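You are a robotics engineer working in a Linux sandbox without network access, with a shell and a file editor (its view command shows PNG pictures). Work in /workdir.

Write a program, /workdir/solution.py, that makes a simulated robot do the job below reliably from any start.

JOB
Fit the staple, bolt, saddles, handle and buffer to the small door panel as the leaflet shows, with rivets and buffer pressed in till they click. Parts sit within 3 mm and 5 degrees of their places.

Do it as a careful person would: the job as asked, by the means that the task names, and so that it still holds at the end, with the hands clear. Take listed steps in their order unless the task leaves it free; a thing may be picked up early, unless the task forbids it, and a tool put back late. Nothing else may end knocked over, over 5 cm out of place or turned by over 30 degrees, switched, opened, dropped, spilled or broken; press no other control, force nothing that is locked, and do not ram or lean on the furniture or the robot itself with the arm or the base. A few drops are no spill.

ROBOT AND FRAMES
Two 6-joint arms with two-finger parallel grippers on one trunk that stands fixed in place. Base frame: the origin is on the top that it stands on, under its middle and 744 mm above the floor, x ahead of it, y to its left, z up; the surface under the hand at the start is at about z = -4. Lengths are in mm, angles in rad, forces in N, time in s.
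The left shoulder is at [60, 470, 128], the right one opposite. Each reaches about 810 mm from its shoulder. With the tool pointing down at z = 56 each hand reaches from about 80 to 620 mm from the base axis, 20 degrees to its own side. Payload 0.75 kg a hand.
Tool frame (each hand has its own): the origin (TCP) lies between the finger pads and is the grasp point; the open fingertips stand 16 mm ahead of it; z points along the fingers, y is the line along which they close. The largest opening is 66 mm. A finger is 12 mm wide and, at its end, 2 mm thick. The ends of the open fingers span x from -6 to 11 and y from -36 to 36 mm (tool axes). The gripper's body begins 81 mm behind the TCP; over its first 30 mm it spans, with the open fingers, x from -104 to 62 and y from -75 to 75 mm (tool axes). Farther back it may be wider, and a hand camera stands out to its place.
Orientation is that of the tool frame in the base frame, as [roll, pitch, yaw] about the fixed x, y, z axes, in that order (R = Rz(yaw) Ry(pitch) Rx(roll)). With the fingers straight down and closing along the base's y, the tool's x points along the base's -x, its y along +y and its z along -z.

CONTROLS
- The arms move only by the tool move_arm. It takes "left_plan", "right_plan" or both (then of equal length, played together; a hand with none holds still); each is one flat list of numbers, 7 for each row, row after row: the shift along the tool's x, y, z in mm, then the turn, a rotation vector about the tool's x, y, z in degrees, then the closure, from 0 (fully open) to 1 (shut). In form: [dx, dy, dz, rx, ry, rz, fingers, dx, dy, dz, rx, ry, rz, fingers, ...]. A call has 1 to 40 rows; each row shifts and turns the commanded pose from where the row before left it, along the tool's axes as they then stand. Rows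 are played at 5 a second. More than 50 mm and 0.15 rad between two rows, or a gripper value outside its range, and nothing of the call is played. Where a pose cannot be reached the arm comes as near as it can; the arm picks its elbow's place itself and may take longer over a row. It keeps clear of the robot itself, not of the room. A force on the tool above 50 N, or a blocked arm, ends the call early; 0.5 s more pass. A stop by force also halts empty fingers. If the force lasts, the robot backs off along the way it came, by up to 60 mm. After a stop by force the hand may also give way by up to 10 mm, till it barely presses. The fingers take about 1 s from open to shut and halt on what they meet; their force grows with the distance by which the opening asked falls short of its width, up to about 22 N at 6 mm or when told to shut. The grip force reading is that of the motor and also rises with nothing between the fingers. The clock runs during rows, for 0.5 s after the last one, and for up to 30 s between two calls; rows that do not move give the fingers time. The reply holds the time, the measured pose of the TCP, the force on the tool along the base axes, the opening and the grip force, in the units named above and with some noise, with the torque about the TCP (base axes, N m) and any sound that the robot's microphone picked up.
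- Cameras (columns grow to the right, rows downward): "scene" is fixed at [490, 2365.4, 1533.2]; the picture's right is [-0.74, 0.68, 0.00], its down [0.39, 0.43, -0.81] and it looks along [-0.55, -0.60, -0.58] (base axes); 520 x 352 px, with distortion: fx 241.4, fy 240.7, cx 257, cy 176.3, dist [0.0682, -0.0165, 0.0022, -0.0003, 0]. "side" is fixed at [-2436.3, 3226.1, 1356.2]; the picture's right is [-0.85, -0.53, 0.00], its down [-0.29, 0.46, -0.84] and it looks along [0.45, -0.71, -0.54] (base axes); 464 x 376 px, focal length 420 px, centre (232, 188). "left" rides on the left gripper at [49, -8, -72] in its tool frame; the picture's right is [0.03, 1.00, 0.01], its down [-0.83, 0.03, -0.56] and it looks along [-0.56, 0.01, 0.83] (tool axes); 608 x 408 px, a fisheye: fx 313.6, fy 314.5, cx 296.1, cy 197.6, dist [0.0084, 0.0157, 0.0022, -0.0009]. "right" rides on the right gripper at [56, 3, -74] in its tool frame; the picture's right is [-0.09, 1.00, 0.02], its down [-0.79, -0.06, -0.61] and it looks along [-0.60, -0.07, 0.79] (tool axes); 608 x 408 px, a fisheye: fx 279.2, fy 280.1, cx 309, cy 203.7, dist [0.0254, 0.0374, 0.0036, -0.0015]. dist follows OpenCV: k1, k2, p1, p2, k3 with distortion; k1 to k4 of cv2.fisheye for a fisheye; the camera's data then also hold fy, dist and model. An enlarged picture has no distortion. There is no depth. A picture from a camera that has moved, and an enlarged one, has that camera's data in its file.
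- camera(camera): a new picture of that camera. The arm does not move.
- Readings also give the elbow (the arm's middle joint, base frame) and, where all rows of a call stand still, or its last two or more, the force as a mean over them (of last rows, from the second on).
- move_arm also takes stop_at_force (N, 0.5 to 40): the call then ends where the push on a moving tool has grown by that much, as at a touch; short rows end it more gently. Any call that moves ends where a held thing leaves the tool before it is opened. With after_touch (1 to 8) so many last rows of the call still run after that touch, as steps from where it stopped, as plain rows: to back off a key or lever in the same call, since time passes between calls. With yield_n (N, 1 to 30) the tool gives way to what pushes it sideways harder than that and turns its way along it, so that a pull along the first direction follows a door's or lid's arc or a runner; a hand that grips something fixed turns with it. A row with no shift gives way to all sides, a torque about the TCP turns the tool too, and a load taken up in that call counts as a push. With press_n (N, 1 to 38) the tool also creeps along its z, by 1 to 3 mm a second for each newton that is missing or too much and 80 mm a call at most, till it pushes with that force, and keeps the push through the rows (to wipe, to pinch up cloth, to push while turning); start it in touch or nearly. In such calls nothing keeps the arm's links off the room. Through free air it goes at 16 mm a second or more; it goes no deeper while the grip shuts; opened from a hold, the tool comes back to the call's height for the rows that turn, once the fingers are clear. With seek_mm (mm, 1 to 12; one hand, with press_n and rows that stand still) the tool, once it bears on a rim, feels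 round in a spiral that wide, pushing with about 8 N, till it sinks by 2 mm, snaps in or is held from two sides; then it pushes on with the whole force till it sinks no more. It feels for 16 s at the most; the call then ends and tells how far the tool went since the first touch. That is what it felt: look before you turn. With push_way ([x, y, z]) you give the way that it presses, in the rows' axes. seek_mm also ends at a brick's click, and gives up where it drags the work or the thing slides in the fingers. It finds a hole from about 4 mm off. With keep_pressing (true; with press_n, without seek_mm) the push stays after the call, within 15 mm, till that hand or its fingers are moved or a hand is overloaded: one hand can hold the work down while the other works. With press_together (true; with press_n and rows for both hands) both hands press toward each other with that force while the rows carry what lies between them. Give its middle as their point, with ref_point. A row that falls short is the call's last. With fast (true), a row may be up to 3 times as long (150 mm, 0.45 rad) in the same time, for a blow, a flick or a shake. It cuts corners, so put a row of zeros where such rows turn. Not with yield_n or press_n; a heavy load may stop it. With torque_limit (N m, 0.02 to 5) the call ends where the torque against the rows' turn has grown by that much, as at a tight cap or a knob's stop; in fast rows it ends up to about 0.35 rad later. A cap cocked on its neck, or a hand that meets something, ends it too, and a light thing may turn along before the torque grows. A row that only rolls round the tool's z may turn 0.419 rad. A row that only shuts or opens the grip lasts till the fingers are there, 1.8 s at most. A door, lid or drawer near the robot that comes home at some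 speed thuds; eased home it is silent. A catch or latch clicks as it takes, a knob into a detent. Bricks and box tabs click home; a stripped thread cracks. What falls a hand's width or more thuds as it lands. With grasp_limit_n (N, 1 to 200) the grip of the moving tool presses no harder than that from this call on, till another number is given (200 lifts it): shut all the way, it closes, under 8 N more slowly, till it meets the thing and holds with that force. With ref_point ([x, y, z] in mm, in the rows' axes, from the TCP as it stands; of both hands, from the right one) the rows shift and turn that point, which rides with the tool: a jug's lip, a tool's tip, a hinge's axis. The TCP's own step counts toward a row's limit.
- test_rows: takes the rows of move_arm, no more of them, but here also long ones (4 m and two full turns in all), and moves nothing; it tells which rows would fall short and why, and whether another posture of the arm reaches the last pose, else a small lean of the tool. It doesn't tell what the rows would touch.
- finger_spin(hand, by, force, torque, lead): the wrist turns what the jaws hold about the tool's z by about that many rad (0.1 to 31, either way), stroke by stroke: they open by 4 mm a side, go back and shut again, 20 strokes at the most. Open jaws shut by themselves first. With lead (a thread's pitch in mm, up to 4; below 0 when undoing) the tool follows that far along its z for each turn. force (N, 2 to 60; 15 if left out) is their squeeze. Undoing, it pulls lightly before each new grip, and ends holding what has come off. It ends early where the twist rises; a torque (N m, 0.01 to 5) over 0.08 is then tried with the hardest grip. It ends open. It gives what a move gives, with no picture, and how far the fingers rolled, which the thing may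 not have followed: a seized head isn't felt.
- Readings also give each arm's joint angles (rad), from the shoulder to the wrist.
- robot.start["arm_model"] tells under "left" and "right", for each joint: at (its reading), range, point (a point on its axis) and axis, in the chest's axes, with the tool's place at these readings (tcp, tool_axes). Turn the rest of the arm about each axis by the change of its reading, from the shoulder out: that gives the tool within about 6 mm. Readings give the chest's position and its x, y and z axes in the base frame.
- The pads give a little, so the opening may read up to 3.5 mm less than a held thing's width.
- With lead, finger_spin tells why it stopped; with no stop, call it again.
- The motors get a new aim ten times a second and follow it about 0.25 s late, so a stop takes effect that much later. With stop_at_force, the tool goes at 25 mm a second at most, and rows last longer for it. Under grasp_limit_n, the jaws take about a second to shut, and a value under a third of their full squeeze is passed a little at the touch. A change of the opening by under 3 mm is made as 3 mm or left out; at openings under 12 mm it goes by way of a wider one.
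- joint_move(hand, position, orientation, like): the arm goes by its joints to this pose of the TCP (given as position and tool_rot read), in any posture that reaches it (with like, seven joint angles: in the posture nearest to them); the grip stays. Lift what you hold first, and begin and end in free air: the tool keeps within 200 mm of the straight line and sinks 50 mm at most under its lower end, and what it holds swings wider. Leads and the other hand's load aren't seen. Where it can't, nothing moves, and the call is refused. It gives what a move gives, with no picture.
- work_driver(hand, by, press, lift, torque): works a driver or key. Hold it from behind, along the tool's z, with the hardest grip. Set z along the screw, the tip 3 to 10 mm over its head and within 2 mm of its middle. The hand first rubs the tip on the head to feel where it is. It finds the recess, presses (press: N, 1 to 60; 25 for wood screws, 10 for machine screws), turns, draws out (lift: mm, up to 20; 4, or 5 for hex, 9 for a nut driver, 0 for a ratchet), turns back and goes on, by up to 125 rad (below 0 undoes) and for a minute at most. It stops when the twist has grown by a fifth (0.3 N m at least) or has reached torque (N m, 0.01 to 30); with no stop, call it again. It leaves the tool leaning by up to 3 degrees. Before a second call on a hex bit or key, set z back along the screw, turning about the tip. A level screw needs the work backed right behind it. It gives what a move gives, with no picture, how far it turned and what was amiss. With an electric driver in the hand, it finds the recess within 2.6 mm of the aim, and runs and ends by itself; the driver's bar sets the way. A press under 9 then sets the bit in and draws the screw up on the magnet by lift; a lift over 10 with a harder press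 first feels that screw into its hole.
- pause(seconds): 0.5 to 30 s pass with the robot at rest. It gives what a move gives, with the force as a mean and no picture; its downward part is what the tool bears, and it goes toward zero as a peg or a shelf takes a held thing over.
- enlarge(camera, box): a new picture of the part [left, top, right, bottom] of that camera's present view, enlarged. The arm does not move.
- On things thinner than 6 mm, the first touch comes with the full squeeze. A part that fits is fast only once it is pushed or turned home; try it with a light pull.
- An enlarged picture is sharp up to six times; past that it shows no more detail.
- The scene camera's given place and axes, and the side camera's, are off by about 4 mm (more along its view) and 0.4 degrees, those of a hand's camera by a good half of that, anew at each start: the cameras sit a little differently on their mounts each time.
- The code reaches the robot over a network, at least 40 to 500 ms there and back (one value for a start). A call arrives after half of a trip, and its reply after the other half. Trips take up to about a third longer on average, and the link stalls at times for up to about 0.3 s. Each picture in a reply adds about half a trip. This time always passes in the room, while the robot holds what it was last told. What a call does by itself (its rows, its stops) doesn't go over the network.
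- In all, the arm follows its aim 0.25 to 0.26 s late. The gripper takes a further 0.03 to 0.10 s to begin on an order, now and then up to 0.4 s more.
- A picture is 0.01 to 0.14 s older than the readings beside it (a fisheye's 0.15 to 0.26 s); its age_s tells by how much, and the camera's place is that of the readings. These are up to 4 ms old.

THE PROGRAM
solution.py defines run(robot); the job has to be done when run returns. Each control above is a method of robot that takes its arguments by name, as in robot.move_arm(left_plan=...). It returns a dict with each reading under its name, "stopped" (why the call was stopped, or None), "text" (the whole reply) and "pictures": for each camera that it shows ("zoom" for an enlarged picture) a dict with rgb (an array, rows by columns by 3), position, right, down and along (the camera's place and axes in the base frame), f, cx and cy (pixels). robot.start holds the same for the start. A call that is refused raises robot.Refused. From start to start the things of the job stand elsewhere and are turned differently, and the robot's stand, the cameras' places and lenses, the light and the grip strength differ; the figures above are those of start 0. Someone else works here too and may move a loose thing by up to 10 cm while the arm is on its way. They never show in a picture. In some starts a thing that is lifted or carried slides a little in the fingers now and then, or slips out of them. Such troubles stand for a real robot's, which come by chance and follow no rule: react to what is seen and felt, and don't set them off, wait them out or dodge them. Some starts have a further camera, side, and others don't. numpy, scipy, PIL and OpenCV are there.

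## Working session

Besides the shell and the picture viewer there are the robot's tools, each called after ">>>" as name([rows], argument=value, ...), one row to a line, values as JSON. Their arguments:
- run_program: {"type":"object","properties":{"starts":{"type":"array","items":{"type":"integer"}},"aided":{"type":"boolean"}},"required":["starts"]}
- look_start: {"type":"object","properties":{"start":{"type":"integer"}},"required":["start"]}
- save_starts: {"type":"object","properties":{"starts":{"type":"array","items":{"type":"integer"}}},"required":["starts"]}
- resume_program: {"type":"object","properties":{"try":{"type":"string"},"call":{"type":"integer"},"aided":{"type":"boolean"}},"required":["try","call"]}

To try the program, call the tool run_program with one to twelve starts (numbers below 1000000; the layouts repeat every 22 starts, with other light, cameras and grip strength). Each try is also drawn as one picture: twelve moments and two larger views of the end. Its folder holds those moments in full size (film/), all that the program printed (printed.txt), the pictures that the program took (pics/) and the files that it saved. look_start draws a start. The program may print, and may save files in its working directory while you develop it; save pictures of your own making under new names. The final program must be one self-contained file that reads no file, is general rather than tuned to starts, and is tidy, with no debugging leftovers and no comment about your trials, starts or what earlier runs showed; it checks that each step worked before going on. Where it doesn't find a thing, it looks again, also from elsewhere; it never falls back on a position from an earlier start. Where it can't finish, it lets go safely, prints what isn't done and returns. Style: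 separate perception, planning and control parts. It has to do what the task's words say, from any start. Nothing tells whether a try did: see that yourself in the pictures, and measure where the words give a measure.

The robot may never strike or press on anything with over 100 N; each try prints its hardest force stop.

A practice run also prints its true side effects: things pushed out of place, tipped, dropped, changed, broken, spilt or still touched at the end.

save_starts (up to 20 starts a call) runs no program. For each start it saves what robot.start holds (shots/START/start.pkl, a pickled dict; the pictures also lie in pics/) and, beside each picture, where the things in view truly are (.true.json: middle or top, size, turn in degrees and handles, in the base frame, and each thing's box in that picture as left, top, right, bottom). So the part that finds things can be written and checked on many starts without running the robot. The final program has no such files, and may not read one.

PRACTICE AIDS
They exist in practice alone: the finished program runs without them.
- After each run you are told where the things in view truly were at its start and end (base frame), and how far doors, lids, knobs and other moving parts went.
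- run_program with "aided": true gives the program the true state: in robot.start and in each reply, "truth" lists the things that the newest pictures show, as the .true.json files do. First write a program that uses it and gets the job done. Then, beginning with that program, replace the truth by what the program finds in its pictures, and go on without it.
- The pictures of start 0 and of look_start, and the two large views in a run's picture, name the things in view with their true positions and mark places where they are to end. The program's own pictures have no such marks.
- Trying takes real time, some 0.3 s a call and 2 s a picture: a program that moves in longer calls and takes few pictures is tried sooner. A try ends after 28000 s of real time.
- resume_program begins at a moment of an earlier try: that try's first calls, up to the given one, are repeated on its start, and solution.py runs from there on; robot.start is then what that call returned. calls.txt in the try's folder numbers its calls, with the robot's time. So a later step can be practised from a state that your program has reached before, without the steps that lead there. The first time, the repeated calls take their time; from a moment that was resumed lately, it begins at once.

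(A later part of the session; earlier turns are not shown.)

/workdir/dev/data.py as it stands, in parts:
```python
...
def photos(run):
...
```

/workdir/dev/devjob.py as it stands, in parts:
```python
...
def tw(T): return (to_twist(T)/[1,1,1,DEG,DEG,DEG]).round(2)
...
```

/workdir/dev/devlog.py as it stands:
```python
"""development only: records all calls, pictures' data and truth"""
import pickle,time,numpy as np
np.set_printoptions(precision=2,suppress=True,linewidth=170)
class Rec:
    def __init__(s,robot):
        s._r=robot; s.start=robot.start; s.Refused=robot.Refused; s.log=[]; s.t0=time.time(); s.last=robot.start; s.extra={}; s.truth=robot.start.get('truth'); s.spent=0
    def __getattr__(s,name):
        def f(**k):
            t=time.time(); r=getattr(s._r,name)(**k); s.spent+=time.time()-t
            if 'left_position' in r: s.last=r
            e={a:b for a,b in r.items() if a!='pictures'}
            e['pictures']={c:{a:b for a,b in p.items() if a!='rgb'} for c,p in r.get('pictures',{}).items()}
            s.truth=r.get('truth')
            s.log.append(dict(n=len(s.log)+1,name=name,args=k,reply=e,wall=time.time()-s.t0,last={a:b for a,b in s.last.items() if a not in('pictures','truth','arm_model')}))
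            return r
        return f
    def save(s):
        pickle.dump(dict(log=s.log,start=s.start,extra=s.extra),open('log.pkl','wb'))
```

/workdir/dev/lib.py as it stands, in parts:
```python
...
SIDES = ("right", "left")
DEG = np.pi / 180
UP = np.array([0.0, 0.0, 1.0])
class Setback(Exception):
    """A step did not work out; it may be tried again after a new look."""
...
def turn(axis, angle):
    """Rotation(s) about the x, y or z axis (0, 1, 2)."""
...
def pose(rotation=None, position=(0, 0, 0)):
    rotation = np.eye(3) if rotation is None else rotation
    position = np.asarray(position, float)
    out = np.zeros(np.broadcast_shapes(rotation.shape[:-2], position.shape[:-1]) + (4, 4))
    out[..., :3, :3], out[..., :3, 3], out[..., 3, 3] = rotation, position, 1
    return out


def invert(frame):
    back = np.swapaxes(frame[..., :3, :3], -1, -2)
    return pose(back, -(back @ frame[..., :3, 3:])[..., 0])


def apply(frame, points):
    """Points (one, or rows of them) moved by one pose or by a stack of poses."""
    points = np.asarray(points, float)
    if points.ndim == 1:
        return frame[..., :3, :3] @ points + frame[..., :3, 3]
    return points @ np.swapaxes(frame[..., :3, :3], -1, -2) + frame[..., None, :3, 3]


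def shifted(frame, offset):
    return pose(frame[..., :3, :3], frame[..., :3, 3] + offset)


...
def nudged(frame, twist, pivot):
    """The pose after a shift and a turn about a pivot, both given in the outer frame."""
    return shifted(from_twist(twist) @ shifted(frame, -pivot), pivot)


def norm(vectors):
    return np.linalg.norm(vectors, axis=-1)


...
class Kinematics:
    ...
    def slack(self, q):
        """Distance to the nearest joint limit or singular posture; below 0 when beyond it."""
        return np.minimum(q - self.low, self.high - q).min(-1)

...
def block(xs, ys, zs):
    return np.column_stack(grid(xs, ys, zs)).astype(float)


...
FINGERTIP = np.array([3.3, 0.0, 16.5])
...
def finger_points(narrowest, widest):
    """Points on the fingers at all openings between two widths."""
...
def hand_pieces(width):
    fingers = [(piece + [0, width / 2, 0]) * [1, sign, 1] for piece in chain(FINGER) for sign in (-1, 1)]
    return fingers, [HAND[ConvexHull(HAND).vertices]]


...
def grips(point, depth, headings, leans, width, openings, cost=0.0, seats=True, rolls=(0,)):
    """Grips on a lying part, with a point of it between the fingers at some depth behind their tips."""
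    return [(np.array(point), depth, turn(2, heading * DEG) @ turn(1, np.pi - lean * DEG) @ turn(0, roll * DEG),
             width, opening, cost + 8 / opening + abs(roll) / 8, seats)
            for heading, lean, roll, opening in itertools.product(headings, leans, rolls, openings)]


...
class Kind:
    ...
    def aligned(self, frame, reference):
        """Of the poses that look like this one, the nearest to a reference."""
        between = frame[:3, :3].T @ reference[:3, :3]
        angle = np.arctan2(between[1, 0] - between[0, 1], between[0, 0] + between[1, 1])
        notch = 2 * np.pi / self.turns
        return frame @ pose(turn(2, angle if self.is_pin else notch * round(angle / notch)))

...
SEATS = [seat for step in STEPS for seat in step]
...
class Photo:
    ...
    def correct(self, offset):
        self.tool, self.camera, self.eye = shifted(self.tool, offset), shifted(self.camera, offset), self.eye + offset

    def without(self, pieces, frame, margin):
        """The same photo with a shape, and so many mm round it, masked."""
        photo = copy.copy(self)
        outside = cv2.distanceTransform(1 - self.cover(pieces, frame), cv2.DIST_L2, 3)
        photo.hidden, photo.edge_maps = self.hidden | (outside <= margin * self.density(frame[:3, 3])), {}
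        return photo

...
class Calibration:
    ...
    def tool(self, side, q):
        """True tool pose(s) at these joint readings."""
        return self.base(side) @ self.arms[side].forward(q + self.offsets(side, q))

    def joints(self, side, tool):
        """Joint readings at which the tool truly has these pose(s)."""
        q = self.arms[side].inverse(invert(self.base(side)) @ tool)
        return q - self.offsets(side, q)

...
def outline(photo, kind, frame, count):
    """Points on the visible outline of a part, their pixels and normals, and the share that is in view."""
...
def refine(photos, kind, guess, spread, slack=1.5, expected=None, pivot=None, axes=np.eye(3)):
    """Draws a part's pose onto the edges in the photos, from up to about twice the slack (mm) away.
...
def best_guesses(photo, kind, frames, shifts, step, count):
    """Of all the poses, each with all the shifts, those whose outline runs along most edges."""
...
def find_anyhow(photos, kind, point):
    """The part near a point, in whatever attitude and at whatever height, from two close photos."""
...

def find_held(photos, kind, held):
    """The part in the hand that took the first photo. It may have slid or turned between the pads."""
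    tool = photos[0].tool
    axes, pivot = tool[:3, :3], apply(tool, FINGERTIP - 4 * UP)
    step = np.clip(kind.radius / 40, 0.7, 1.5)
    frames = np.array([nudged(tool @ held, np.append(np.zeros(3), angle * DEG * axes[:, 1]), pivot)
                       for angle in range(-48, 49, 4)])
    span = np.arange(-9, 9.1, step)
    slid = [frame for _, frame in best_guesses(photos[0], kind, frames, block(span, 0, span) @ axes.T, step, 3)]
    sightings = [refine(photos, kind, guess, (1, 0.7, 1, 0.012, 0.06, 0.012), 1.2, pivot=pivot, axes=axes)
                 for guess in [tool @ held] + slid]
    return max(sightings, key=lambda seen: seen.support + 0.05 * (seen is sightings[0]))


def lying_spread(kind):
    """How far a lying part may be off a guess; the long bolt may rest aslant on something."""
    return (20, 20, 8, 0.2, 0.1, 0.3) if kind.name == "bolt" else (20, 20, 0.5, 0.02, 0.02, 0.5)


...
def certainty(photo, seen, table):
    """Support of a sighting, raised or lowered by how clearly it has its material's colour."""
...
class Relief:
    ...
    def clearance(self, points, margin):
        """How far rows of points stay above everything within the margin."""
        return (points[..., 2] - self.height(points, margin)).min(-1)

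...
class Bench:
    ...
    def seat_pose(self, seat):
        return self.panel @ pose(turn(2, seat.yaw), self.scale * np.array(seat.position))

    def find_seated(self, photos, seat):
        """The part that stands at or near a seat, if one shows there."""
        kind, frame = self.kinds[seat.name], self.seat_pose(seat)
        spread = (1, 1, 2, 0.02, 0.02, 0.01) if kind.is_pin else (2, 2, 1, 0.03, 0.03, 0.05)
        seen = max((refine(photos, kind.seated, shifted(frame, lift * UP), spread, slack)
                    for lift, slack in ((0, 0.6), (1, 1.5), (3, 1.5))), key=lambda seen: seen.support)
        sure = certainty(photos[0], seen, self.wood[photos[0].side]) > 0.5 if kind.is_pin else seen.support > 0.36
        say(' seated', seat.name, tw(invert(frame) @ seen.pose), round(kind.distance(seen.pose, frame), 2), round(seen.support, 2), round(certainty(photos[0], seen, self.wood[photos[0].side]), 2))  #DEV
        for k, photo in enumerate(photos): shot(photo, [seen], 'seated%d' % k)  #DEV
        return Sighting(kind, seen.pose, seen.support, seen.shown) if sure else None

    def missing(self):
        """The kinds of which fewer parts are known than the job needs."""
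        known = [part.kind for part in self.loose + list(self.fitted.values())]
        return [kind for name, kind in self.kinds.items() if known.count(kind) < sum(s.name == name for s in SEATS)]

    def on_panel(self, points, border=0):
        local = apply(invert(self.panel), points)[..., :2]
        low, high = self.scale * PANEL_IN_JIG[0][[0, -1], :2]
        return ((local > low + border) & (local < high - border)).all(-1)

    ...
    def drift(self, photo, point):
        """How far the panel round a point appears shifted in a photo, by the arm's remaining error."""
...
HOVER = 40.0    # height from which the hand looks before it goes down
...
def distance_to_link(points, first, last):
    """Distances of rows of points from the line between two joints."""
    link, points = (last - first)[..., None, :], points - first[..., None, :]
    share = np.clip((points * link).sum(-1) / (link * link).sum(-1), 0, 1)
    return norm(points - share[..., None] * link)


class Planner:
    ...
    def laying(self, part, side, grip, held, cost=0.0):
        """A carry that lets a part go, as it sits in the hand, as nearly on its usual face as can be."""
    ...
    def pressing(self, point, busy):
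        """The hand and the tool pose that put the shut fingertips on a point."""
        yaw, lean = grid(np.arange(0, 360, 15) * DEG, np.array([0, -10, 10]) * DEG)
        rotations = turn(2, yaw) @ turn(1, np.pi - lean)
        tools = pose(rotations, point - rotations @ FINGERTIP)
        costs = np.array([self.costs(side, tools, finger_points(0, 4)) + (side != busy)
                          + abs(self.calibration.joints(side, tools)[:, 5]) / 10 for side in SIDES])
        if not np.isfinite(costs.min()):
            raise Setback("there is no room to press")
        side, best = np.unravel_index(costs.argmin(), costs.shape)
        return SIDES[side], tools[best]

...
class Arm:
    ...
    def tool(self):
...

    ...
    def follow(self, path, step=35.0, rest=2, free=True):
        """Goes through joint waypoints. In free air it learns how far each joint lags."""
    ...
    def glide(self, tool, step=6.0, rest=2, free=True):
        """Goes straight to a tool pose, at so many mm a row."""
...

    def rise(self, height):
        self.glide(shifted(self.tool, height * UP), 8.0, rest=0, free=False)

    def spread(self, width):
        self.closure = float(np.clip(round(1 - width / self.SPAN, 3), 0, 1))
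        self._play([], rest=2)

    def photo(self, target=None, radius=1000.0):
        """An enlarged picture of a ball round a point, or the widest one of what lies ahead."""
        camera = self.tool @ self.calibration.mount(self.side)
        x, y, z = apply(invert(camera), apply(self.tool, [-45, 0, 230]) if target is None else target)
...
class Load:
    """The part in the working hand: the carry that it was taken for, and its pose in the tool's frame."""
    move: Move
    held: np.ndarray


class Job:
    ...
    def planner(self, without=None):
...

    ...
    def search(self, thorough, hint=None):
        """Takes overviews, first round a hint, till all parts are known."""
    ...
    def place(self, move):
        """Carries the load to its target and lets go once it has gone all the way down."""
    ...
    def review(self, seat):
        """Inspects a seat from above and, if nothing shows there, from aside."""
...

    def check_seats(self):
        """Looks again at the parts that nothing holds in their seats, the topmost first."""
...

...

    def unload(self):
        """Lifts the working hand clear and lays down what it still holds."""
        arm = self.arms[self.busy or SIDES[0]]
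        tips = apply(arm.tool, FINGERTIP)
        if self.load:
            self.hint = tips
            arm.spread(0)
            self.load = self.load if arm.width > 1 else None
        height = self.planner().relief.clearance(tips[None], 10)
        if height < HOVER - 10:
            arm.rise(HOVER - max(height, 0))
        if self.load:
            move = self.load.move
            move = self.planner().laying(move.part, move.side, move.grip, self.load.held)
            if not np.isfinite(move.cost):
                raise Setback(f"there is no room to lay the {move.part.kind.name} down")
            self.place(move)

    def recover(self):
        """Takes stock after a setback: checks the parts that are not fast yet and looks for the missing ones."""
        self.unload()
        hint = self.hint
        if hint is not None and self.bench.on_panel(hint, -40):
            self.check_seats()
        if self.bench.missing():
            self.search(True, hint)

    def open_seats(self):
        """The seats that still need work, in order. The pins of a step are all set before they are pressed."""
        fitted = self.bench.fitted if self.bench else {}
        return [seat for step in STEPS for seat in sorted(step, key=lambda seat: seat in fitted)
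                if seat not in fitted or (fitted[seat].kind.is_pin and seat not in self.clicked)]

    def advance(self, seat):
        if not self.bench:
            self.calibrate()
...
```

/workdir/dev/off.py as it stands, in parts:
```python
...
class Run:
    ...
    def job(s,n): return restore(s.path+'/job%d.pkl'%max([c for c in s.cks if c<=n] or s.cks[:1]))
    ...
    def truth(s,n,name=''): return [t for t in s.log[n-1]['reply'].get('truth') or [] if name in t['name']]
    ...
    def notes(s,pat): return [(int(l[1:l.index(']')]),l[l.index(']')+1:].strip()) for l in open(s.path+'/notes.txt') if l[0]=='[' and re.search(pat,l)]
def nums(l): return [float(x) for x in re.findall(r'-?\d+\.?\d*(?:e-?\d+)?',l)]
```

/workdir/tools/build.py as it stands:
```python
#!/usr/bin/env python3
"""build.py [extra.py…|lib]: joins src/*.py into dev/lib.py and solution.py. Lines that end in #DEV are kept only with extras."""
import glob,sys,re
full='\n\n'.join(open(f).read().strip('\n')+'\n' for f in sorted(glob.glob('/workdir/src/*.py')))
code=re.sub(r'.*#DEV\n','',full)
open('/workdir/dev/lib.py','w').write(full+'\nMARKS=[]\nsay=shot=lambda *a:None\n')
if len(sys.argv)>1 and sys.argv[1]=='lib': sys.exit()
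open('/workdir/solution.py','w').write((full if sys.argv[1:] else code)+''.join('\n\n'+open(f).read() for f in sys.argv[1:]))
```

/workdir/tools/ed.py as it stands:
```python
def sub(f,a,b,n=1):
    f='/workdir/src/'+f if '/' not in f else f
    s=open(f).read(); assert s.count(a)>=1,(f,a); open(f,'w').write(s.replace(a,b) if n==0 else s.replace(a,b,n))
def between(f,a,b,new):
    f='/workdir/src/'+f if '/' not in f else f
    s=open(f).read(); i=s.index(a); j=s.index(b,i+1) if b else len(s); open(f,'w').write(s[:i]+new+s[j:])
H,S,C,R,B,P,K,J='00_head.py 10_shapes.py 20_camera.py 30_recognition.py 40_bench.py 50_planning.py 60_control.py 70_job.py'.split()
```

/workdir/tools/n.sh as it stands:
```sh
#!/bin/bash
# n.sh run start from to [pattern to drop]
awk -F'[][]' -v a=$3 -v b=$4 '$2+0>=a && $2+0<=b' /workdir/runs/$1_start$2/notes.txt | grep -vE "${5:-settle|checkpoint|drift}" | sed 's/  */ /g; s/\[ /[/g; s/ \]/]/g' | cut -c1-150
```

View /tmp/a.png

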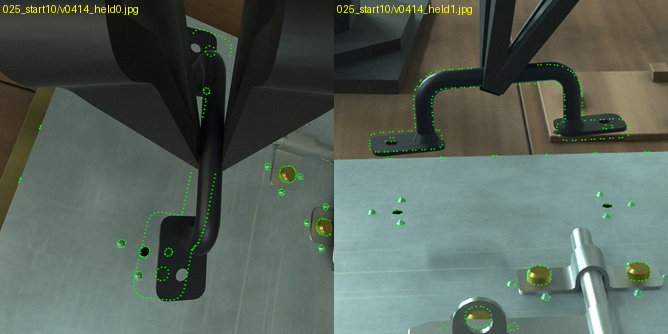

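```bash
cd /workdir && tools/n.sh 025 11 470 640 'settle|checkpoint|drift|suspect'; cat > /tmp/a.py <<'E'
import sys; sys.path.insert(0,'/workdir/dev')
from off import *
R=Run(25,11)
for n in list(range(515,535))+list(range(612,632)):
    e=R.log[n-1]; r=e['reply']
    if 'left_position' not in r or e.get('name',e.get('call'))=='enlarge': continue
    side='left' if 'left_plan' in e['args'] else 'right'
    q=R.q(n,side); T=R.cal.tool(side,q)
    print(n,side,apply(T,FINGERTIP),r.get(side+'_mean force'),r.get('heard'),q)
E
python3 /tmp/a.py | cut -c1-190
```

```text
[472] seated rivet [0.25 -0.33 1.35 -0.28 -0.06 0.] 1.44 0.76 0.84
[472] move rivet 12 right False 8.4 [490.18 -120.97 -1.33] grip 34 to [497.12 -375.02 -0.2] leeway 0
[474] pick moved [0.33 -0.21 0.1] 0.5 0.74 1.0 0.79
[479] at grip [0.12 -0.17 -0.36] [-1.0, -1.8, 3.02]
[480] shut 9.0 10.6 [0.99 0.13 -0.]
[483] held [0.02 0.24 -0.02 -0.94 0.34 -0.02] 0.75 9.0
[487] move rivet 12 right True 2.4 [500. -380. -1.36] grip 4 to [287.94 47.78 30.67] leeway 0
[489] pick moved [0.2 0.67 0.27] 0.8 0.73 1.0 0.79
[494] at grip [-0.38 -0.76 0.14] [-6.34, -1.41, 8.65]
[495] shut 9.2 10.6 [0.18 0. 0.26]
[499] held [0.02 -0.39 -0.38 -0.28 0.18 -0.01] 0.77 9.0
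[502] down [0.4 0.38 3.08] 4.0 11.0 [-0.1, -0.43, 0.77]
[503] down [0.64 0.48 -0.22] -1 11.0 [-1.33, -2.94, 3.38]
[507] seated rivet [-0.26 -0.02 1.42 0.54 -0.21 0.01] 1.49 0.78 0.9
[533] press 85 44.0 [1.11 0.38 0.01] 0
[535] SETBACK the rivet did not click
[538] seated rivet [-0.18 -0.01 1.34 -0.28 -0.23 0.02] 1.39 0.82 0.89
[541] seated rivet [-0.09 -0.29 1.42 0.53 -0.49 0.] 1.52 0.81 0.88
[559] !! snap None
[559] press 50 25.6 [-0.24 -0.66 -0.65] 1
[582] press 80 45.8 [-1.14 -0.02 -0.07] 0
[584] SETBACK the rivet did not click
[587] seated rivet [0.18 0.21 1.35 -0.45 -0.25 -0.02] 1.43 0.82 0.89
[608] press 80 45.1 [-0.93 -0.05 -0.42] 0
[610] SETBACK the rivet did not click
[613] seated rivet [0.34 0.24 1.41 -0.26 -0.48 0.01] 1.52 0.81 0.89
[628] !! snap None
[628] press 50 26.8 [-0.48 0.38 -0.25] 1
[630] move buffer 13 right True 4.5 [152.28 -127.68 3.25] grip 2 to [251.75 -131.97 25.65] leeway 0
[633] pick moved [0.09 0.79 0.15] 0.8 0.8 1.0 0.83
[636] at grip [0.75 0.56 0.7] [-0.47, -7.48, 12.47]
[637] shut 14.9 17.3 [2.02 1.25 0.53]
515 left [391.65  36.92  38.07] [-2.76, 2.86, -0.3] None [0.87 0.86 0.82 0.08 1.52 1.15]
516 left [391.62  36.61  31.49] [1.82, -1.87, 7.52] None [0.87 0.86 0.83 0.08 1.5  1.15]
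517 left [391.8   36.69  31.31] [2.55, -2.84, 11.51] None [0.87 0.86 0.84 0.08 1.5  1.15]
518 left [391.9   36.79  31.2 ] [1.95, -2.35, 13.11] None [0.87 0.86 0.84 0.08 1.5  1.15]
519 left [391.8   36.79  31.2 ] [-1.63, 1.92, 12.77] None [0.87 0.86 0.84 0.08 1.49 1.15]
520 left [391.91  36.75  31.21] [0.01, 0.4, 15.8] None [0.87 0.86 0.84 0.08 1.49 1.15]
521 left [391.91  36.86  31.1 ] [-0.84, 1.28, 16.72] None [0.87 0.86 0.85 0.08 1.49 1.14]
522 left [392.    37.13  30.86] [-1.95, 2.03, 18.61] None [0.87 0.86 0.84 0.08 1.5  1.15]
523 left [392.    37.22  30.66] [2.64, -2.36, 21.91] None [0.87 0.86 0.84 0.08 1.49 1.15]
524 left [392.11  37.21  30.46] [-1.51, 1.48, 22.27] None [0.87 0.86 0.84 0.08 1.49 1.15]
525 left [392.13  37.33  30.31] [-2.01, 3.08, 24.16] None [0.87 0.86 0.84 0.08 1.49 1.15]
526 left [392.11  37.31  30.36] [-1.52, 2.28, 27.46] None [0.87 0.86 0.84 0.08 1.49 1.15]
527 left [392.24  37.31  30.21] [-0.18, -0.43, 31.03] None [0.87 0.86 0.85 0.08 1.49 1.15]
528 left [392.22  37.3   30.25] [0.2, -0.24, 33.0] None [0.87 0.86 0.85 0.08 1.49 1.14]
529 left [392.2   37.33  30.25] [-1.74, 2.24, 33.94] None [0.87 0.86 0.84 0.08 1.49 1.14]
530 left [392.21  37.3   30.25] [-1.8, 3.02, 37.55] None [0.87 0.86 0.84 0.08 1.49 1.15]
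531 left [392.21  37.3   30.25] [-0.27, -0.39, 39.18] None [0.87 0.86 0.84 0.08 1.49 1.15]
532 left [392.21  37.31  30.25] [0.52, -0.76, 41.23] None [0.87 0.86 0.84 0.08 1.49 1.14]
533 left [392.31  37.32  30.15] [-1.76, 2.0, 43.87] None [0.87 0.86 0.84 0.08 1.49 1.15]
534 left [391.81  36.58  31.24] None None [0.87 0.86 0.84 0.08 1.5  1.15]
614 left [286.13  48.16  69.09] [-0.25, 0.13, 0.94] None [ 1.18  0.47  1.41 -0.26  1.23 -1.62]
616 left [288.25  46.11  45.31] [0.07, -0.78, 1.61] None [ 1.18  0.5   1.45 -0.26  1.15 -1.61]
617 left [288.18  47.7   37.8 ] [0.32, -0.48, 1.01] None [ 1.18  0.5   1.46 -0.27  1.13 -1.6 ]
618 left [288.27  48.01  31.6 ] [-0.87, 0.54, 3.05] None [ 1.18  0.51  1.47 -0.27  1.12 -1.59]
619 left [288.17  47.91  31.5 ] [-1.16, 1.52, 6.82] None [ 1.18  0.51  1.47 -0.27  1.12 -1.59]
620 left [288.17  47.91  31.4 ] [-1.17, 1.78, 9.11] None [ 1.18  0.51  1.47 -0.27  1.12 -1.59]
621 left [287.95  48.03  31.31] [-1.66, 2.68, 13.01] None [ 1.18  0.51  1.47 -0.27  1.12 -1.6 ]
622 left [287.98  47.9   31.3 ] [-1.04, 0.72, 15.15] None [ 1.18  0.51  1.48 -0.27  1.12 -1.6 ]
623 left [287.91  48.1   31.02] [-1.81, 2.7, 18.02] None [ 1.18  0.51  1.47 -0.27  1.12 -1.6 ]
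624 left [287.8   48.11  31.02] [-1.81, 2.58, 19.86] None [ 1.18  0.51  1.47 -0.27  1.12 -1.59]
625 left [287.8   48.2   30.82] [-1.71, 3.43, 21.74] None [ 1.18  0.51  1.47 -0.27  1.12 -1.6 ]
626 left [287.62  48.25  30.74] [-1.66, 3.57, 24.17] None [ 1.18  0.52  1.47 -0.26  1.13 -1.6 ]
627 left [287.64  48.24  30.73] [-0.2, 1.17, 24.89] None [ 1.18  0.52  1.47 -0.26  1.12 -1.59]
628 left [287.83  48.32  29.94] [0.14, 1.0, 26.83] snap [ 1.18  0.52  1.47 -0.26  1.12 -1.59]
629 left [287.87  48.09  30.33] None None [ 1.18  0.52  1.47 -0.27  1.12 -1.59]
630 left [287.87  48.1   69.66] None None [ 1.18  0.47  1.41 -0.26  1.23 -1.62]
631 left [297.13 379.56 222.24] [2.17, -0.45, 0.66] None [ 0.02 -0.4   2.01  0.39  1.52 -1.57]
```

```bash
cd /workdir && cat > /tmp/a.py <<'E'
import sys; sys.path.insert(0,'/workdir/dev')
from off import *
rows=[]
F=np.vstack([block(np.linspace(-1.7-0.42*d,8.3+0.215*d,12),np.linspace(-1,1,15)*(1.5+0.43*d),16.5-d) for d in range(0,45)])
for k in (2,3,6,10,11,23,26,30):
    R=Run(25,k); B=R.job(9999).bench
    for n,l in R.notes(' press'):
        e=R.log[n-1]; side='left' if 'left_plan' in e['args'] else 'right'
        T=invert(B.seat_pose(SEATS[10]))@R.cal.tool(side,R.q(n,side)); tip=apply(T,FINGERTIP)
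        if abs(tip[1])>10: 
            rows.append(nums(l)[1]); continue
        if tip[0]<0: T=pose(turn(2,np.pi))@T; tip=apply(T,FINGERTIP)
        P=apply(T,F)/B.scale
        sq=distance_to_link(P,np.array([37.,0,0]),np.array([37.,0,31])).min()-4.4
        arc=np.array([[26+11*np.cos(a),0,20+11*np.sin(a)] for a in np.linspace(0,1.57,20)])
        rd=norm(P[:,None]-arc).min()-4.4
        print(k,n,side,l[:60].ljust(46),'tip',tip,'xaxis',T[:3,0],'z',T[:3,2],'gap square %.1f round %.1f'%(sq,rd))
    print('   others',rows); rows=[]
E
python3 /tmp/a.py | sed 's/  */ /g' | cut -c1-200
```

```text
2 517 left press 20 14.7 [ 0.69 -0.36 0.21] 1 tip [52.22 -0.38 6.62] xaxis [-0.93 0.31 0.17] z [-0.16 0.05 -0.99] gap square 7.3 round 7.7
2 526 left press 10 11.6 [-0.23 -0.71 -0.06] 1 tip [50.08 0.69 6.55] xaxis [-0.96 -0.2 0.17] z [-0.17 -0.03 -0.98] gap square 5.7 round 6.1
 others [7.1, 8.6, 6.9, 10.2, 8.7, 10.6, 16.2]
3 455 left press 10 11.3 [-0.21 -0.34 0.76] 1 tip [50.8 -0.79 6.86] xaxis [-0.97 0.16 0.17] z [-0.17 0.03 -0.99] gap square 6.9 round 7.3
3 463 left press 5 9.1 [-0.55 -0.2 1. ] 1 tip [50.04 0.98 7.25] xaxis [-0.92 -0.35 0.17] z [-0.16 -0.06 -0.99] gap square 5.5 round 5.9
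 others [8.7, 9.7, 9.7, 8.1, 8.9, 9.9, 10.6]
6 508 left press 30 21.4 [-0.88 0.41 1.2 ] 1 tip [52.43 0.32 7.25] xaxis [-0.94 0.29 0.17] z [-0.16 0.05 -0.99] gap square 5.3 round 5.7
6 528 left press 65 32.6 [-0.08 -0.36 -0.2 ] 1 tip [53.05 -0.28 6.74] xaxis [-0.87 -0.47 0.16] z [-0.15 -0.08 -0.99] gap square 4.4 round 5.0
 others [7.2, 7.5, 21.4, 11.6, 9.9, 15.1, 8.5]
10 527 left press 25 19.4 [ 0.1 -0.21 0.2 ] 1 tip [54.03 -0.27 7.05] xaxis [-0.92 0.35 0.17] z [-0.16 0.06 -0.99] gap square 6.7 round 7.1
10 539 left press 15 14.2 [-0.63 -0.45 0.48] 1 tip [52.62 0.15 7.06] xaxis [-0.9 -0.4 0.17] z [-0.16 -0.07 -0.98] gap square 5.1 round 5.5
 others [16.2, 12.0, 12.0, 5.1, 7.5, 13.5, 6.9]
11 533 left press 85 44.0 [1.11 0.38 0.01] 0 tip [52.94 1.54 6.71] xaxis [-0.92 -0.36 0.17] z [-0.16 -0.07 -0.99] gap square 6.9 round 7.4
11 559 left press 50 25.6 [-0.24 -0.66 -0.65] 1 tip [51.57 0.1 6.27] xaxis [-0.91 -0.36 0.17] z [-0.16 -0.07 -0.98] gap square 5.1 round 5.5
11 582 left press 80 45.8 [-1.14 -0.02 -0.07] 0 tip [53.12 -0.16 7.02] xaxis [-0.91 -0.37 0.16] z [-0.15 -0.06 -0.99] gap square 6.2 round 6.7
11 608 left press 80 45.1 [-0.93 -0.05 -0.42] 0 tip [52.71 0.06 6.92] xaxis [-0.91 -0.37 0.16] z [-0.15 -0.06 -0.99] gap square 5.9 round 6.5
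11 628 left press 50 26.8 [-0.48 0.38 -0.25] 1 tip [52.1 -0.52 6.49] xaxis [-0.91 -0.37 0.17] z [-0.16 -0.06 -0.99] gap square 5.3 round 5.7
 others [24.8, 27.4, 26.2, 24.8, 27.4, 27.6, 19.9]
23 452 left press 15 15.6 [0.32 0.12 0.53] 1 tip [53.65 -0.11 7.29] xaxis [-0.91 0.38 0.17] z [-0.16 0.06 -0.99] gap square 6.0 round 6.5
23 460 left press 5 10.1 [-0.15 -0.1 -0.06] 1 tip [52.9 1.05 7.15] xaxis [-0.91 -0.38 0.17] z [-0.16 -0.07 -0.98] gap square 5.8 round 6.2
 others [6.8, 10.2, 3.4, 7.4, 5.6, 7.8, 24.4]
26 507 left press 15 15.2 [0.9 0.1 0.27] 1 tip [52.1 0.72 6.84] xaxis [-0.93 0.31 0.17] z [-0.16 0.05 -0.99] gap square 6.5 round 6.9
26 520 left press 30 18.0 [ 0.35 -0.69 0.27] 1 tip [50.25 0.4 6.73] xaxis [ 0.98 -0.06 -0.17] z [-0.17 0.01 -0.98] gap square 1.2 round 3.3
 others [17.0, 10.8, 15.3, 13.4, 22.2, 12.7, 23.7]
30 510 left press 25 16.4 [ 0.95 -0.03 0.38] 1 tip [58.45 -0.37 7.82] xaxis [-0.98 0.08 0.17] z [-0.17 0.01 -0.99] gap square 8.3 round 8.7
30 521 left press 20 16.0 [0.01 0.17 0.81] 1 tip [56.48 -0.07 8.03] xaxis [ 0.98 -0.09 -0.17] z [-0.17 0.02 -0.98] gap square 2.1 round 4.3
 others [9.1, 13.8, 10.7, 37.0, 12.8, 24.7, 24.5]
```

```bash
cd /workdir && tools/n.sh 025 0 140 640 'settle|checkpoint|drift|suspect' | head -40; grep -h " seated [rb][iu]" runs/025_*/notes.txt | sed 's/\[ */[/g; s/[][]/ /g' | awk '{d=sqrt($4*$4+$5*$5); print $NF, d, $6}' | sort -n | head -12;  grep -h " seated [rb][iu]" runs/025_*/notes.txt | sed 's/\[ */[/g; s/[][]/ /g' | awk '{d=sqrt($4*$4+$5*$5); print d, $NF, $6}' | sort -n | tail -4; grep -H " held" runs/025_*/notes.txt | sed 's/  */ /g; s/runs.025_//; s/.notes.txt//' | awk '{print $(NF-1), $0}' | sort -n | head -14
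```

```text
[141] held [0.52 -0.04 -0.45 0.49 -0.11 0.01] 0.74 9.1
[146] down [-0.13 -0.06 4.26] 4.0 11.0 [0.67, 0.29, 0.93]
[147] down [-0.06 0.16 -0.55] -1 11.0 [0.7, -0.21, 1.34]
[151] seated rivet [0.13 -0.1 1.47 0.25 1.08 0.03] 1.59 0.58 0.72
[157] !! snap None
[157] press 5 4.4 [-0.11 -0.27 -0.13] 1
[165] !! snap None
[165] press 5 11.5 [0.12 -0.28 -0.2] 1
[167] move bolt 3 left True 8.2 [418.99 233.51 13.75] grip 134 to [343.2 -147.15 30.2] leeway 0
[170] pick moved [-7.14 -0.48 0.05] 7.3 0.62 0.64 0.68
[176] at grip [-0.38 -0.18 1.06] [0.07, -0.12, 0.84]
[177] shut 9.1 9.6 [2.02 3.02 0.91]
[181] held [0.04 -0.05 -0.9 -0.29 -1.39 -0.13] 0.43 9.1
[191] down [0.43 -0.47 1.74] -2 20.1 [0.9, -0.76, -0.18]
[196] held [1.23 -0.19 -0.31 1.13 -1.36 -0.47] 0.52 9.1
[196] SETBACK the bolt cannot be seated as it sits in the hand
[199] !! None stopped in row 5 (left hand): the arm was blocked (hand on something outside); the commanded pose is now the measured one
[199] SETBACK the left arm stopped in row 5 (left hand): the arm was blocked (hand on something outside); the commanded pose is now the measured one
[203] !! None stopped in row 5 (left hand): the arm was blocked (hand on something outside); the commanded pose is now the measured one
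[203] SETBACK the left arm stopped in row 5 (left hand): the arm was blocked (hand on something outside); the commanded pose is now the measured one
[207] !! None stopped in row 4 (left hand): the arm was blocked (hand on something outside); the commanded pose is now the measured one
[207] SETBACK the left arm stopped in row 4 (left hand): the arm was blocked (hand on something outside); the commanded pose is now the measured one
[211] !! None stopped in row 4 (left hand): the arm was blocked (hand on something outside); the commanded pose is now the measured one
[211] SETBACK the left arm stopped in row 4 (left hand): the arm was blocked (hand on something outside); the commanded pose is now the measured one
[212] SETBACK the left arm is at the end of its reach
[213] SETBACK the left arm is at the end of its reach
[214] SETBACK the left arm is at the end of its reach
[215] SETBACK the left arm is at the end of its reach
[216] SETBACK the left arm is at the end of its reach
[217] SETBACK the left arm is at the end of its reach
[218] SETBACK the left arm is at the end of its reach
[219] SETBACK the left arm is at the end of its reach
[219] END gave up
0.26 0.206155 1.34
0.33 0.228473 1.37
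0.41 0.27313 1.53
0.45 0.243516 1.39
0.62 0.244131 1.31
0.63 0.180278 1.16
0.64 1.4359 2.54
0.65 0.120416 1.18
0.66 0.992975 0.9
0.67 0.141421 0.92
0.67 0.194165 1.6
0.67 0.376431 1.37
0.992975 0.66 0.9
1.05773 0.71 0.86
1.15248 0.74 0.69
1.4359 0.64 2.54
measured start27:[309] !! None stopped in row 5 (right hand): the held thing left the tool; the commanded pose is now the measured one
measured start27:[309] SETBACK the right arm stopped in row 5 (right hand): the held thing left the tool; the commanded pose is now the measured one
measured start27:[453] !! None stopped in row 6 (right hand): the held thing left the tool; the commanded pose is now the measured one
measured start27:[453] SETBACK the right arm stopped in row 6 (right hand): the held thing left the tool; the commanded pose is now the measured one
measured start2:[116] !! None stopped in row 6 (right hand): the held thing left the tool; the commanded pose is now the measured one
measured start2:[116] SETBACK the right arm stopped in row 6 (right hand): the held thing left the tool; the commanded pose is now the measured one
measured start2:[197] !! thud stopped in row 9 (left hand): the held thing left the tool; the commanded pose is now the measured one
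measured start2:[197] SETBACK the left arm stopped in row 9 (left hand): the held thing left the tool; the commanded pose is now the measured one
measured start2:[418] !! None stopped in row 10 (left hand): the held thing left the tool; the commanded pose is now the measured one
measured start2:[418] SETBACK the left arm stopped in row 10 (left hand): the held thing left the tool; the commanded pose is now the measured one
measured start31:[274] !! thud stopped in row 20 (right hand): the held thing left the tool; the commanded pose is now the measured one
measured start31:[274] SETBACK the right arm stopped in row 20 (right hand): the held thing left the tool; the commanded pose is now the measured one
0.25 start27:[473] held [ 0.44 -0.71 -0.51 -0.43 4.89 0.01] 0.25 9.0
0.29 start10:[414] held [-0.92 -0.27 -0.19 0.51 1.41 1.75] 0.29 7.3
```

```bash
cd /workdir && cat > /tmp/e.py <<'E'
import sys; sys.path.insert(0,'/workdir/tools')
from ed import *
between(R,'def find_held(','def lying_spread','''def find_held(photos, kind, held):
    """The part in the hand that took the first photo. It may have slid, turned or rolled between the pads."""
    tool = photos[0].tool
    axes, pivot = tool[:3, :3], apply(tool, FINGERTIP - 4 * UP)
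    step = np.clip(kind.radius / 40, 0.7, 1.5)
    span = np.arange(-9, 9.1, step)
    best = refine(photos, kind, tool @ held, (1, 0.7, 1, 0.012, 0.06, 0.012), 1.2, pivot=pivot, axes=axes)
    for axis, shifts, roll, margin in ((1, block(span, 0, span), 0.012, 0.05), (0, block(0, span, span), 0.06, 0.1)):
        frames = np.array([nudged(tool @ held, np.append(np.zeros(3), angle * DEG * axes[:, axis]), pivot)
                           for angle in range(-48, 49, 4)])
        sightings = [refine(photos, kind, guess, (1, 0.7, 1, roll, 0.06, 0.012), 1.2, pivot=pivot, axes=axes)
                     for _, guess in best_guesses(photos[0], kind, frames, shifts @ axes.T, step, 3)]
        best = max((seen for seen in sightings if seen.support > best.support + margin),
                   key=lambda seen: seen.support, default=best)
    return best


''')
sub(P,'''        """The hand and the tool pose that put the shut fingertips on a point."""''','''        """The hand and the tool pose that put the shut fingertips, or their lower corner, on a point."""''')
sub(P,'''        tools = pose(rotations, point - rotations @ FINGERTIP)
        costs = np.array([self.costs(side, tools, finger_points(0, 4)) + (side != busy)
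''','''        tools = pose(rotations, point - rotations @ FINGERTIP - 4 * np.sign(lean)[:, None] * rotations[..., 0])
        costs = np.array([self.costs(side, tools, finger_points(0, 4)) + (side != busy) + 2 * abs(lean)
''')
sub(B,'''        sure = certainty(photos[0], seen, self.wood[photos[0].side]) > 0.5 if kind.is_pin else seen.support > 0.36
''','''        if kind.is_pin:
            sure = certainty(photos[0], seen, self.wood[photos[0].side]) > 0.5 and norm((seen.pose - frame)[:2, 3]) < 2.2
        else:
            sure = seen.support > 0.36
''')
between(K,'    def rise(','    def spread','''    def rise(self, height):
        """Lifts the hand straight up or, at the end of its reach, by the shoulder alone."""
        tool = shifted(self.tool, height * UP)
        q = self.calibration.joints(self.side, tool)
        if self.kinematics.slack(q) > -0.07 and abs(q - self.q).max() < 1:
            self.glide(tool, 8.0, rest=0, free=False)
        else:
            self.follow([self.q - [0, height / 500, 0, 0, 0, 0]], 8.0, rest=0, free=False)

''')
sub(J,'''    move: Move
    held: np.ndarray
''','''    move: Move
    held: np.ndarray
    setbacks: int = 0
''')
between(J,'    def unload(','    def open_seats','''    def unload(self):
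        """Lifts the working hand clear and lays down what it still holds, on a free spot if it can."""
        arm, load, relief = self.arms[self.busy or SIDES[0]], self.load, self.planner().relief
        if load:
            self.hint = apply(arm.tool, FINGERTIP)
            load.setbacks += 1
            if load.setbacks > 2:
                self.load = None
                with contextlib.suppress(Setback):
                    arm.rise(min(-relief.clearance(apply(arm.tool @ load.held, load.move.part.kind.probes), 1), 0))
                arm.spread(load.move.grip.opening)
            else:
                arm.spread(0)
                self.load = load if arm.width > 1 else None
        height = relief.clearance(apply(arm.tool, FINGERTIP[None]), 10)
        if height < HOVER - 10:
            arm.rise(HOVER - max(height, 0))
        if self.load:
            move = self.planner().laying(load.move.part, load.move.side, load.move.grip, load.held)
            if not np.isfinite(move.cost):
                raise Setback(f"there is no room to lay the {move.part.kind.name} down")
            self.place(move)

    def recover(self):
        """Takes stock after a setback: checks the parts that are not fast yet and looks for the missing ones."""
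        self.unload()
        bench, hint, seat = self.bench, self.hint, self.open_seats()[0]
        if hint is not None and bench.on_panel(hint, -40):
            if seat not in bench.fitted and bench.kinds[seat.name] in bench.missing():
                self.review(seat)
            self.check_seats()
        if bench.missing():
            self.search(True, hint)

''')
E
python3 /tmp/e.py && python3 tools/build.py dev/devjob.py && export OMP_NUM_THREADS=1 && cat > dev/t_held.py <<'E'
"""find_held on the photo pairs of a run"""
import sys; sys.path.insert(0,'/workdir/dev')
from off import *
run=int(sys.argv[1])
for k in map(int,sys.argv[2:]):
    R=Run(run,k); N=R.notes(r'\] move|\]  held')
    for (m,lm),(n,l) in zip(N,N[1:]):
        if not (lm.startswith('move') and l.startswith('held')) or 'True' not in lm: continue
        w=lm.split(); B=R.job(n).bench; kind=B.kinds[w[1]]; seat=SEATS[int(w[2])]; g=kind.grips[int(re.findall(r'grip (\d+)',lm)[0])]
        P=[R[n-1],R[n]]; P[1]=P[1].without(sum(hand_pieces(P[0].width),[]),P[0].tool,1.5); held=invert(g.tool); fr=P[0].tool@held
        for p in P: p.correct(-B.drift(p.without(kind.pieces,fr,2.5),B.seat_pose(seat)[:3,3]))
        t=time.time(); s=find_held(P,kind,held); d=tw(invert(P[0].tool@held)@s.pose); old=nums(l)
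        if abs(d[3:]-old[3:6]).max()>2 or abs(s.support-old[6])>0.08: print(k,n,kind.name,d,round(s.support,2),'was',l,'%.1fs'%(time.time()-t),flush=True)
E
(timeout 570 python3 dev/t_held.py 25 0 2 3 6 7 10 > /tmp/tp1.txt 2>&1 &  timeout 570 python3 dev/t_held.py 25 11 23 26 27 30 31 > /tmp/tp2.txt 2>&1; wait); cat /tmp/tp1.txt /tmp/tp2.txt | sed 's/  */ /g' | cut -c1-200
```

```text
2 352 rivet [-0.62 -0.1 -0.39 -4.31 0.98 -6.08] 0.66 was held [-1.16 -0.36 -0.15 -1.47 1.51 0.05] 0.56 8.7 0.2s
Traceback (most recent call last):
 File "/workdir/dev/t_held.py", line 10, in <module>
 P=[R[n-1],R[n]]; P[1]=P[1].without(sum(hand_pieces(P[0].width),[]),P[0].tool,1.5); held=invert(g.tool); fr=P[0].tool@held
 ~^^^^^
 File "/workdir/dev/off.py", line 13, in __getitem__
 e=[e for e in s.Z if e['n']==n][0]; cal=s.cal
 ~~~~~~~~~~~~~~~~~~~~~~~~~~~~~^^^
IndexError: list index out of range
23 133 rivet [-0.06 0.22 0.73 3.47 3.7 4.88] 0.71 was held [ 0.11 0.49 -0.12 1.5 0.76 0.01] 0.61 9.2 0.2s
23 212 saddle [ 0.18 -1.35 0.57 -0.38 0.45 -0.21] 0.58 was held [ 0.18 -0.93 0.23 3.03 0.37 -0.22] 0.5 13.9 0.2s
26 238 saddle [-0.04 0.36 -1.62 0.15 0.22 0.09] 0.69 was held [-0.08 -0.18 0.13 0.78 0.08 0.12] 0.54 13.2 0.2s
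30 255 saddle [-0.3 -0.34 0.79 -0.38 -0.06 0. ] 0.62 was held [-0.28 0.23 -0.18 3.39 0. 0.31] 0.49 15.0 0.2s
30 491 rivet [ 0.77 -0.46 -0.28 -3.61 -0.58 -5.01] 0.71 was held [ 0.12 -0.94 0.43 -1.11 -0.76 0.03] 0.55 9.9 0.2s
31 445 rivet [ 0.03 0.01 -0.26 0.34 -2.65 -0.02] 0.58 was held [ 0.04 -0.13 -0.95 0.51 4.85 -0.04] 0.55 9.2 0.2s
```

```bash
cd /workdir && export OMP_NUM_THREADS=1 && sed -i "s/or 'True' not in lm: continue/or 'True' not in lm or n-1 not in [e['n'] for e in R.Z]: continue/" dev/t_held.py && (timeout 570 python3 dev/t_held.py 25 3 6 > /tmp/tp1.txt 2>&1 &  timeout 570 python3 dev/t_held.py 25 7 10 > /tmp/tp2.txt 2>&1; wait); cat /tmp/tp1.txt /tmp/tp2.txt | sed 's/  */ /g' | cut -c1-200
```

```text
6 245 rivet [ 0.53 -0.1 0.04 -0.19 -1.52 -0.01] 0.67 was held [ 0.21 -0.12 -0.83 0.32 -0.91 -0.02] 0.79 9.2 0.2s
7 241 saddle [-0.21 1.01 -0.9 0.02 -0.06 0.07] 0.61 was held [-0.28 0.36 0.14 -3.01 -0.1 -0.1 ] 0.53 13.3 0.2s
10 414 handle [-1.81 5.17 0.66 5.76 2.07 4.69] 0.43 was held [-0.92 -0.27 -0.19 0.51 1.41 1.75] 0.29 7.3 0.3s
```

```bash
cd /workdir && export OMP_NUM_THREADS=1 && cat > /tmp/a.py <<'E'
import sys; sys.path.insert(0,'/workdir/dev')
from off import *
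from PIL import Image
R=Run(25,10); n=414; B=R.job(n).bench; kind=B.kinds['handle']; seat=SEATS[10]; g=kind.grips[35]
P=[R[n-1],R[n]]; P[1]=P[1].without(sum(hand_pieces(P[0].width),[]),P[0].tool,1.5); held=invert(g.tool); fr=P[0].tool@held
print(tw(g.tool), R.truth(n,'handle'), R.truth(405,'handle'), tw(fr))
for p in P: p.correct(-B.drift(p.without(kind.pieces,fr,2.5),B.seat_pose(seat)[:3,3]))
s=find_held(P,kind,held)
s2=refine(P,kind,s.pose,(5,5,5,.2,.2,.2),2.5); print(tw(invert(fr)@s2.pose),s2.support)
s3=find_anyhow(P,kind,s.middle); print(tw(invert(fr)@kind.aligned(s3.pose,fr)),s3.support)
ims=[]
for x in (s,s3):
  for p in P:
    im=p.rgb.copy()
    for u in outline(p,kind,x.pose,160)[1]: cv2.circle(im,tuple(np.round(u).astype(int)),1,(0,255,0),-1)
    ims.append(cv2.resize(im,(450,450)))
Image.fromarray(np.hstack(ims)).save('/tmp/a.png')
E
python3 /tmp/a.py | cut -c1-900
```

```text
[  -5.43   -3.17   35.6  -152.91   -5.98  -26.96] [{'name': 'pull handle', 'centre': [253.0, 112.0, 77.0], 'size': [22.0, 125.0, 36.0], 'yaw': 106.0, 'tilt': 1, 'foot_top_z': [58.0, 96.0]}] [{'name': 'pull handle', 'centre': [190.0, 397.0, 9.0], 'size': [22.0, 125.0, 36.0], 'yaw': -17.0, 'tilt': 0, 'foot_top_z': [-10.0, 27.0]}] [ 254.21  111.81   59.8    -0.03   -0.3  -174.09]
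[-0.49  2.11 -0.33  1.53  1.16  9.19] 0.6280665543528787
[-0.39  1.19 -0.44  0.35  0.73 10.15] 0.7990737932215839
```

View /tmp/a.png

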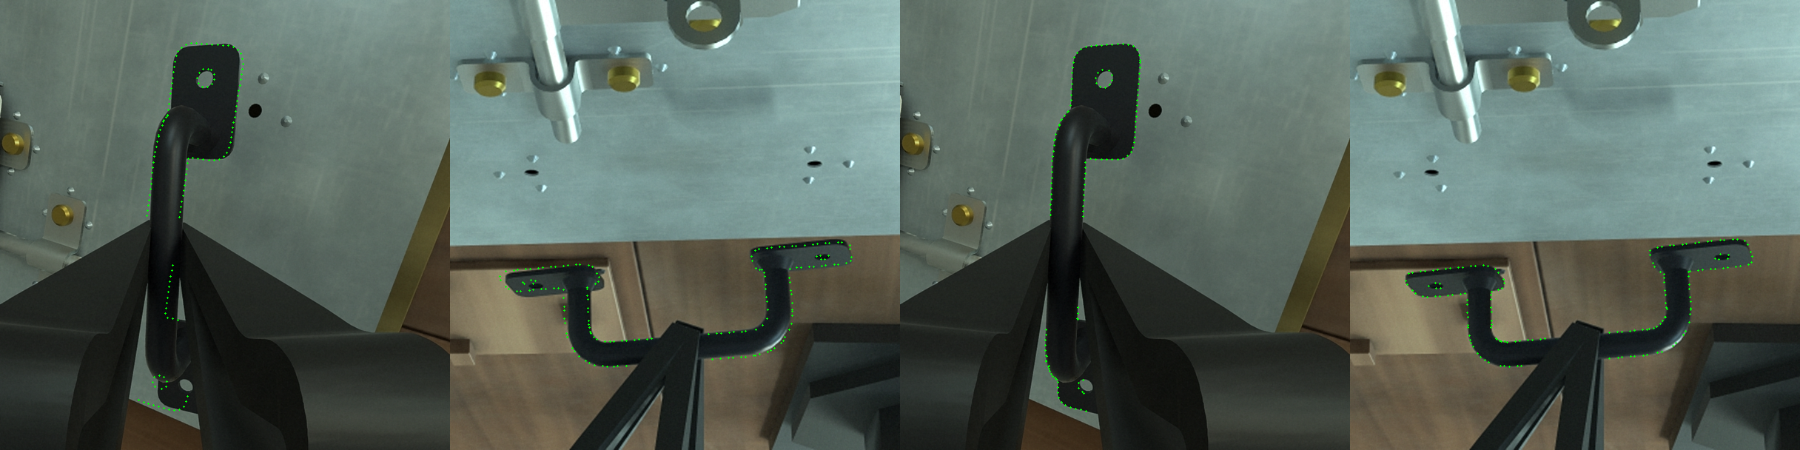

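```bash
cd /workdir && cat > /tmp/e.py <<'E'
import sys; sys.path.insert(0,'/workdir/tools')
from ed import *
sub(S,'turn(2, heading * DEG) @ turn(1, np.pi - lean * DEG) @ turn(0, roll * DEG)','turn(2, heading * DEG) @ turn(0, -roll * DEG) @ turn(1, np.pi - lean * DEG)')
sub(R,'''                   key=lambda seen: seen.support, default=best)
    return best
''','''                   key=lambda seen: seen.support, default=best)
    askew = refine(photos, kind, best.pose, (5, 5, 5, 0.2, 0.2, 0.2), 2.5)
    return askew if askew.support > best.support + 0.15 and len(photos) > 1 else best
''')
E
python3 /tmp/e.py && python3 tools/build.py dev/devjob.py && export OMP_NUM_THREADS=1 && (timeout 570 python3 dev/t_held.py 25 0 2 3 6 7 10 > /tmp/tp1.txt 2>&1 &  timeout 570 python3 dev/t_held.py 25 11 23 26 27 30 31 > /tmp/tp2.txt 2>&1; wait); cat /tmp/tp1.txt /tmp/tp2.txt | sed 's/  */ /g' | cut -c1-200
```

```text
2 352 rivet [-0.62 -0.1 -0.39 -4.31 0.98 -6.08] 0.66 was held [-1.16 -0.36 -0.15 -1.47 1.51 0.05] 0.56 8.7 0.2s
6 245 rivet [ 0.53 -0.1 0.04 -0.19 -1.52 -0.01] 0.67 was held [ 0.21 -0.12 -0.83 0.32 -0.91 -0.02] 0.79 9.2 0.2s
7 241 saddle [-0.21 1.01 -0.9 0.02 -0.06 0.07] 0.61 was held [-0.28 0.36 0.14 -3.01 -0.1 -0.1 ] 0.53 13.3 0.3s
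10 414 handle [-2.21 1.6 -0.31 1.84 2.41 1.83] 0.77 was held [-0.92 -0.27 -0.19 0.51 1.41 1.75] 0.29 7.3 0.3s
23 133 rivet [-0.06 0.22 0.73 3.47 3.7 4.88] 0.71 was held [ 0.11 0.49 -0.12 1.5 0.76 0.01] 0.61 9.2 0.2s
23 212 saddle [ 0.18 -1.35 0.57 -0.38 0.45 -0.21] 0.58 was held [ 0.18 -0.93 0.23 3.03 0.37 -0.22] 0.5 13.9 0.3s
26 238 saddle [-0.04 0.36 -1.62 0.15 0.22 0.09] 0.69 was held [-0.08 -0.18 0.13 0.78 0.08 0.12] 0.54 13.2 0.3s
30 255 saddle [-0.3 -0.34 0.79 -0.38 -0.06 0. ] 0.62 was held [-0.28 0.23 -0.18 3.39 0. 0.31] 0.49 15.0 0.3s
30 491 rivet [ 0.77 -0.46 -0.28 -3.61 -0.58 -5.01] 0.71 was held [ 0.12 -0.94 0.43 -1.11 -0.76 0.03] 0.55 9.9 0.2s
31 445 rivet [ 0.03 0.01 -0.26 0.34 -2.65 -0.02] 0.58 was held [ 0.04 -0.13 -0.95 0.51 4.85 -0.04] 0.55 9.2 0.2s
```

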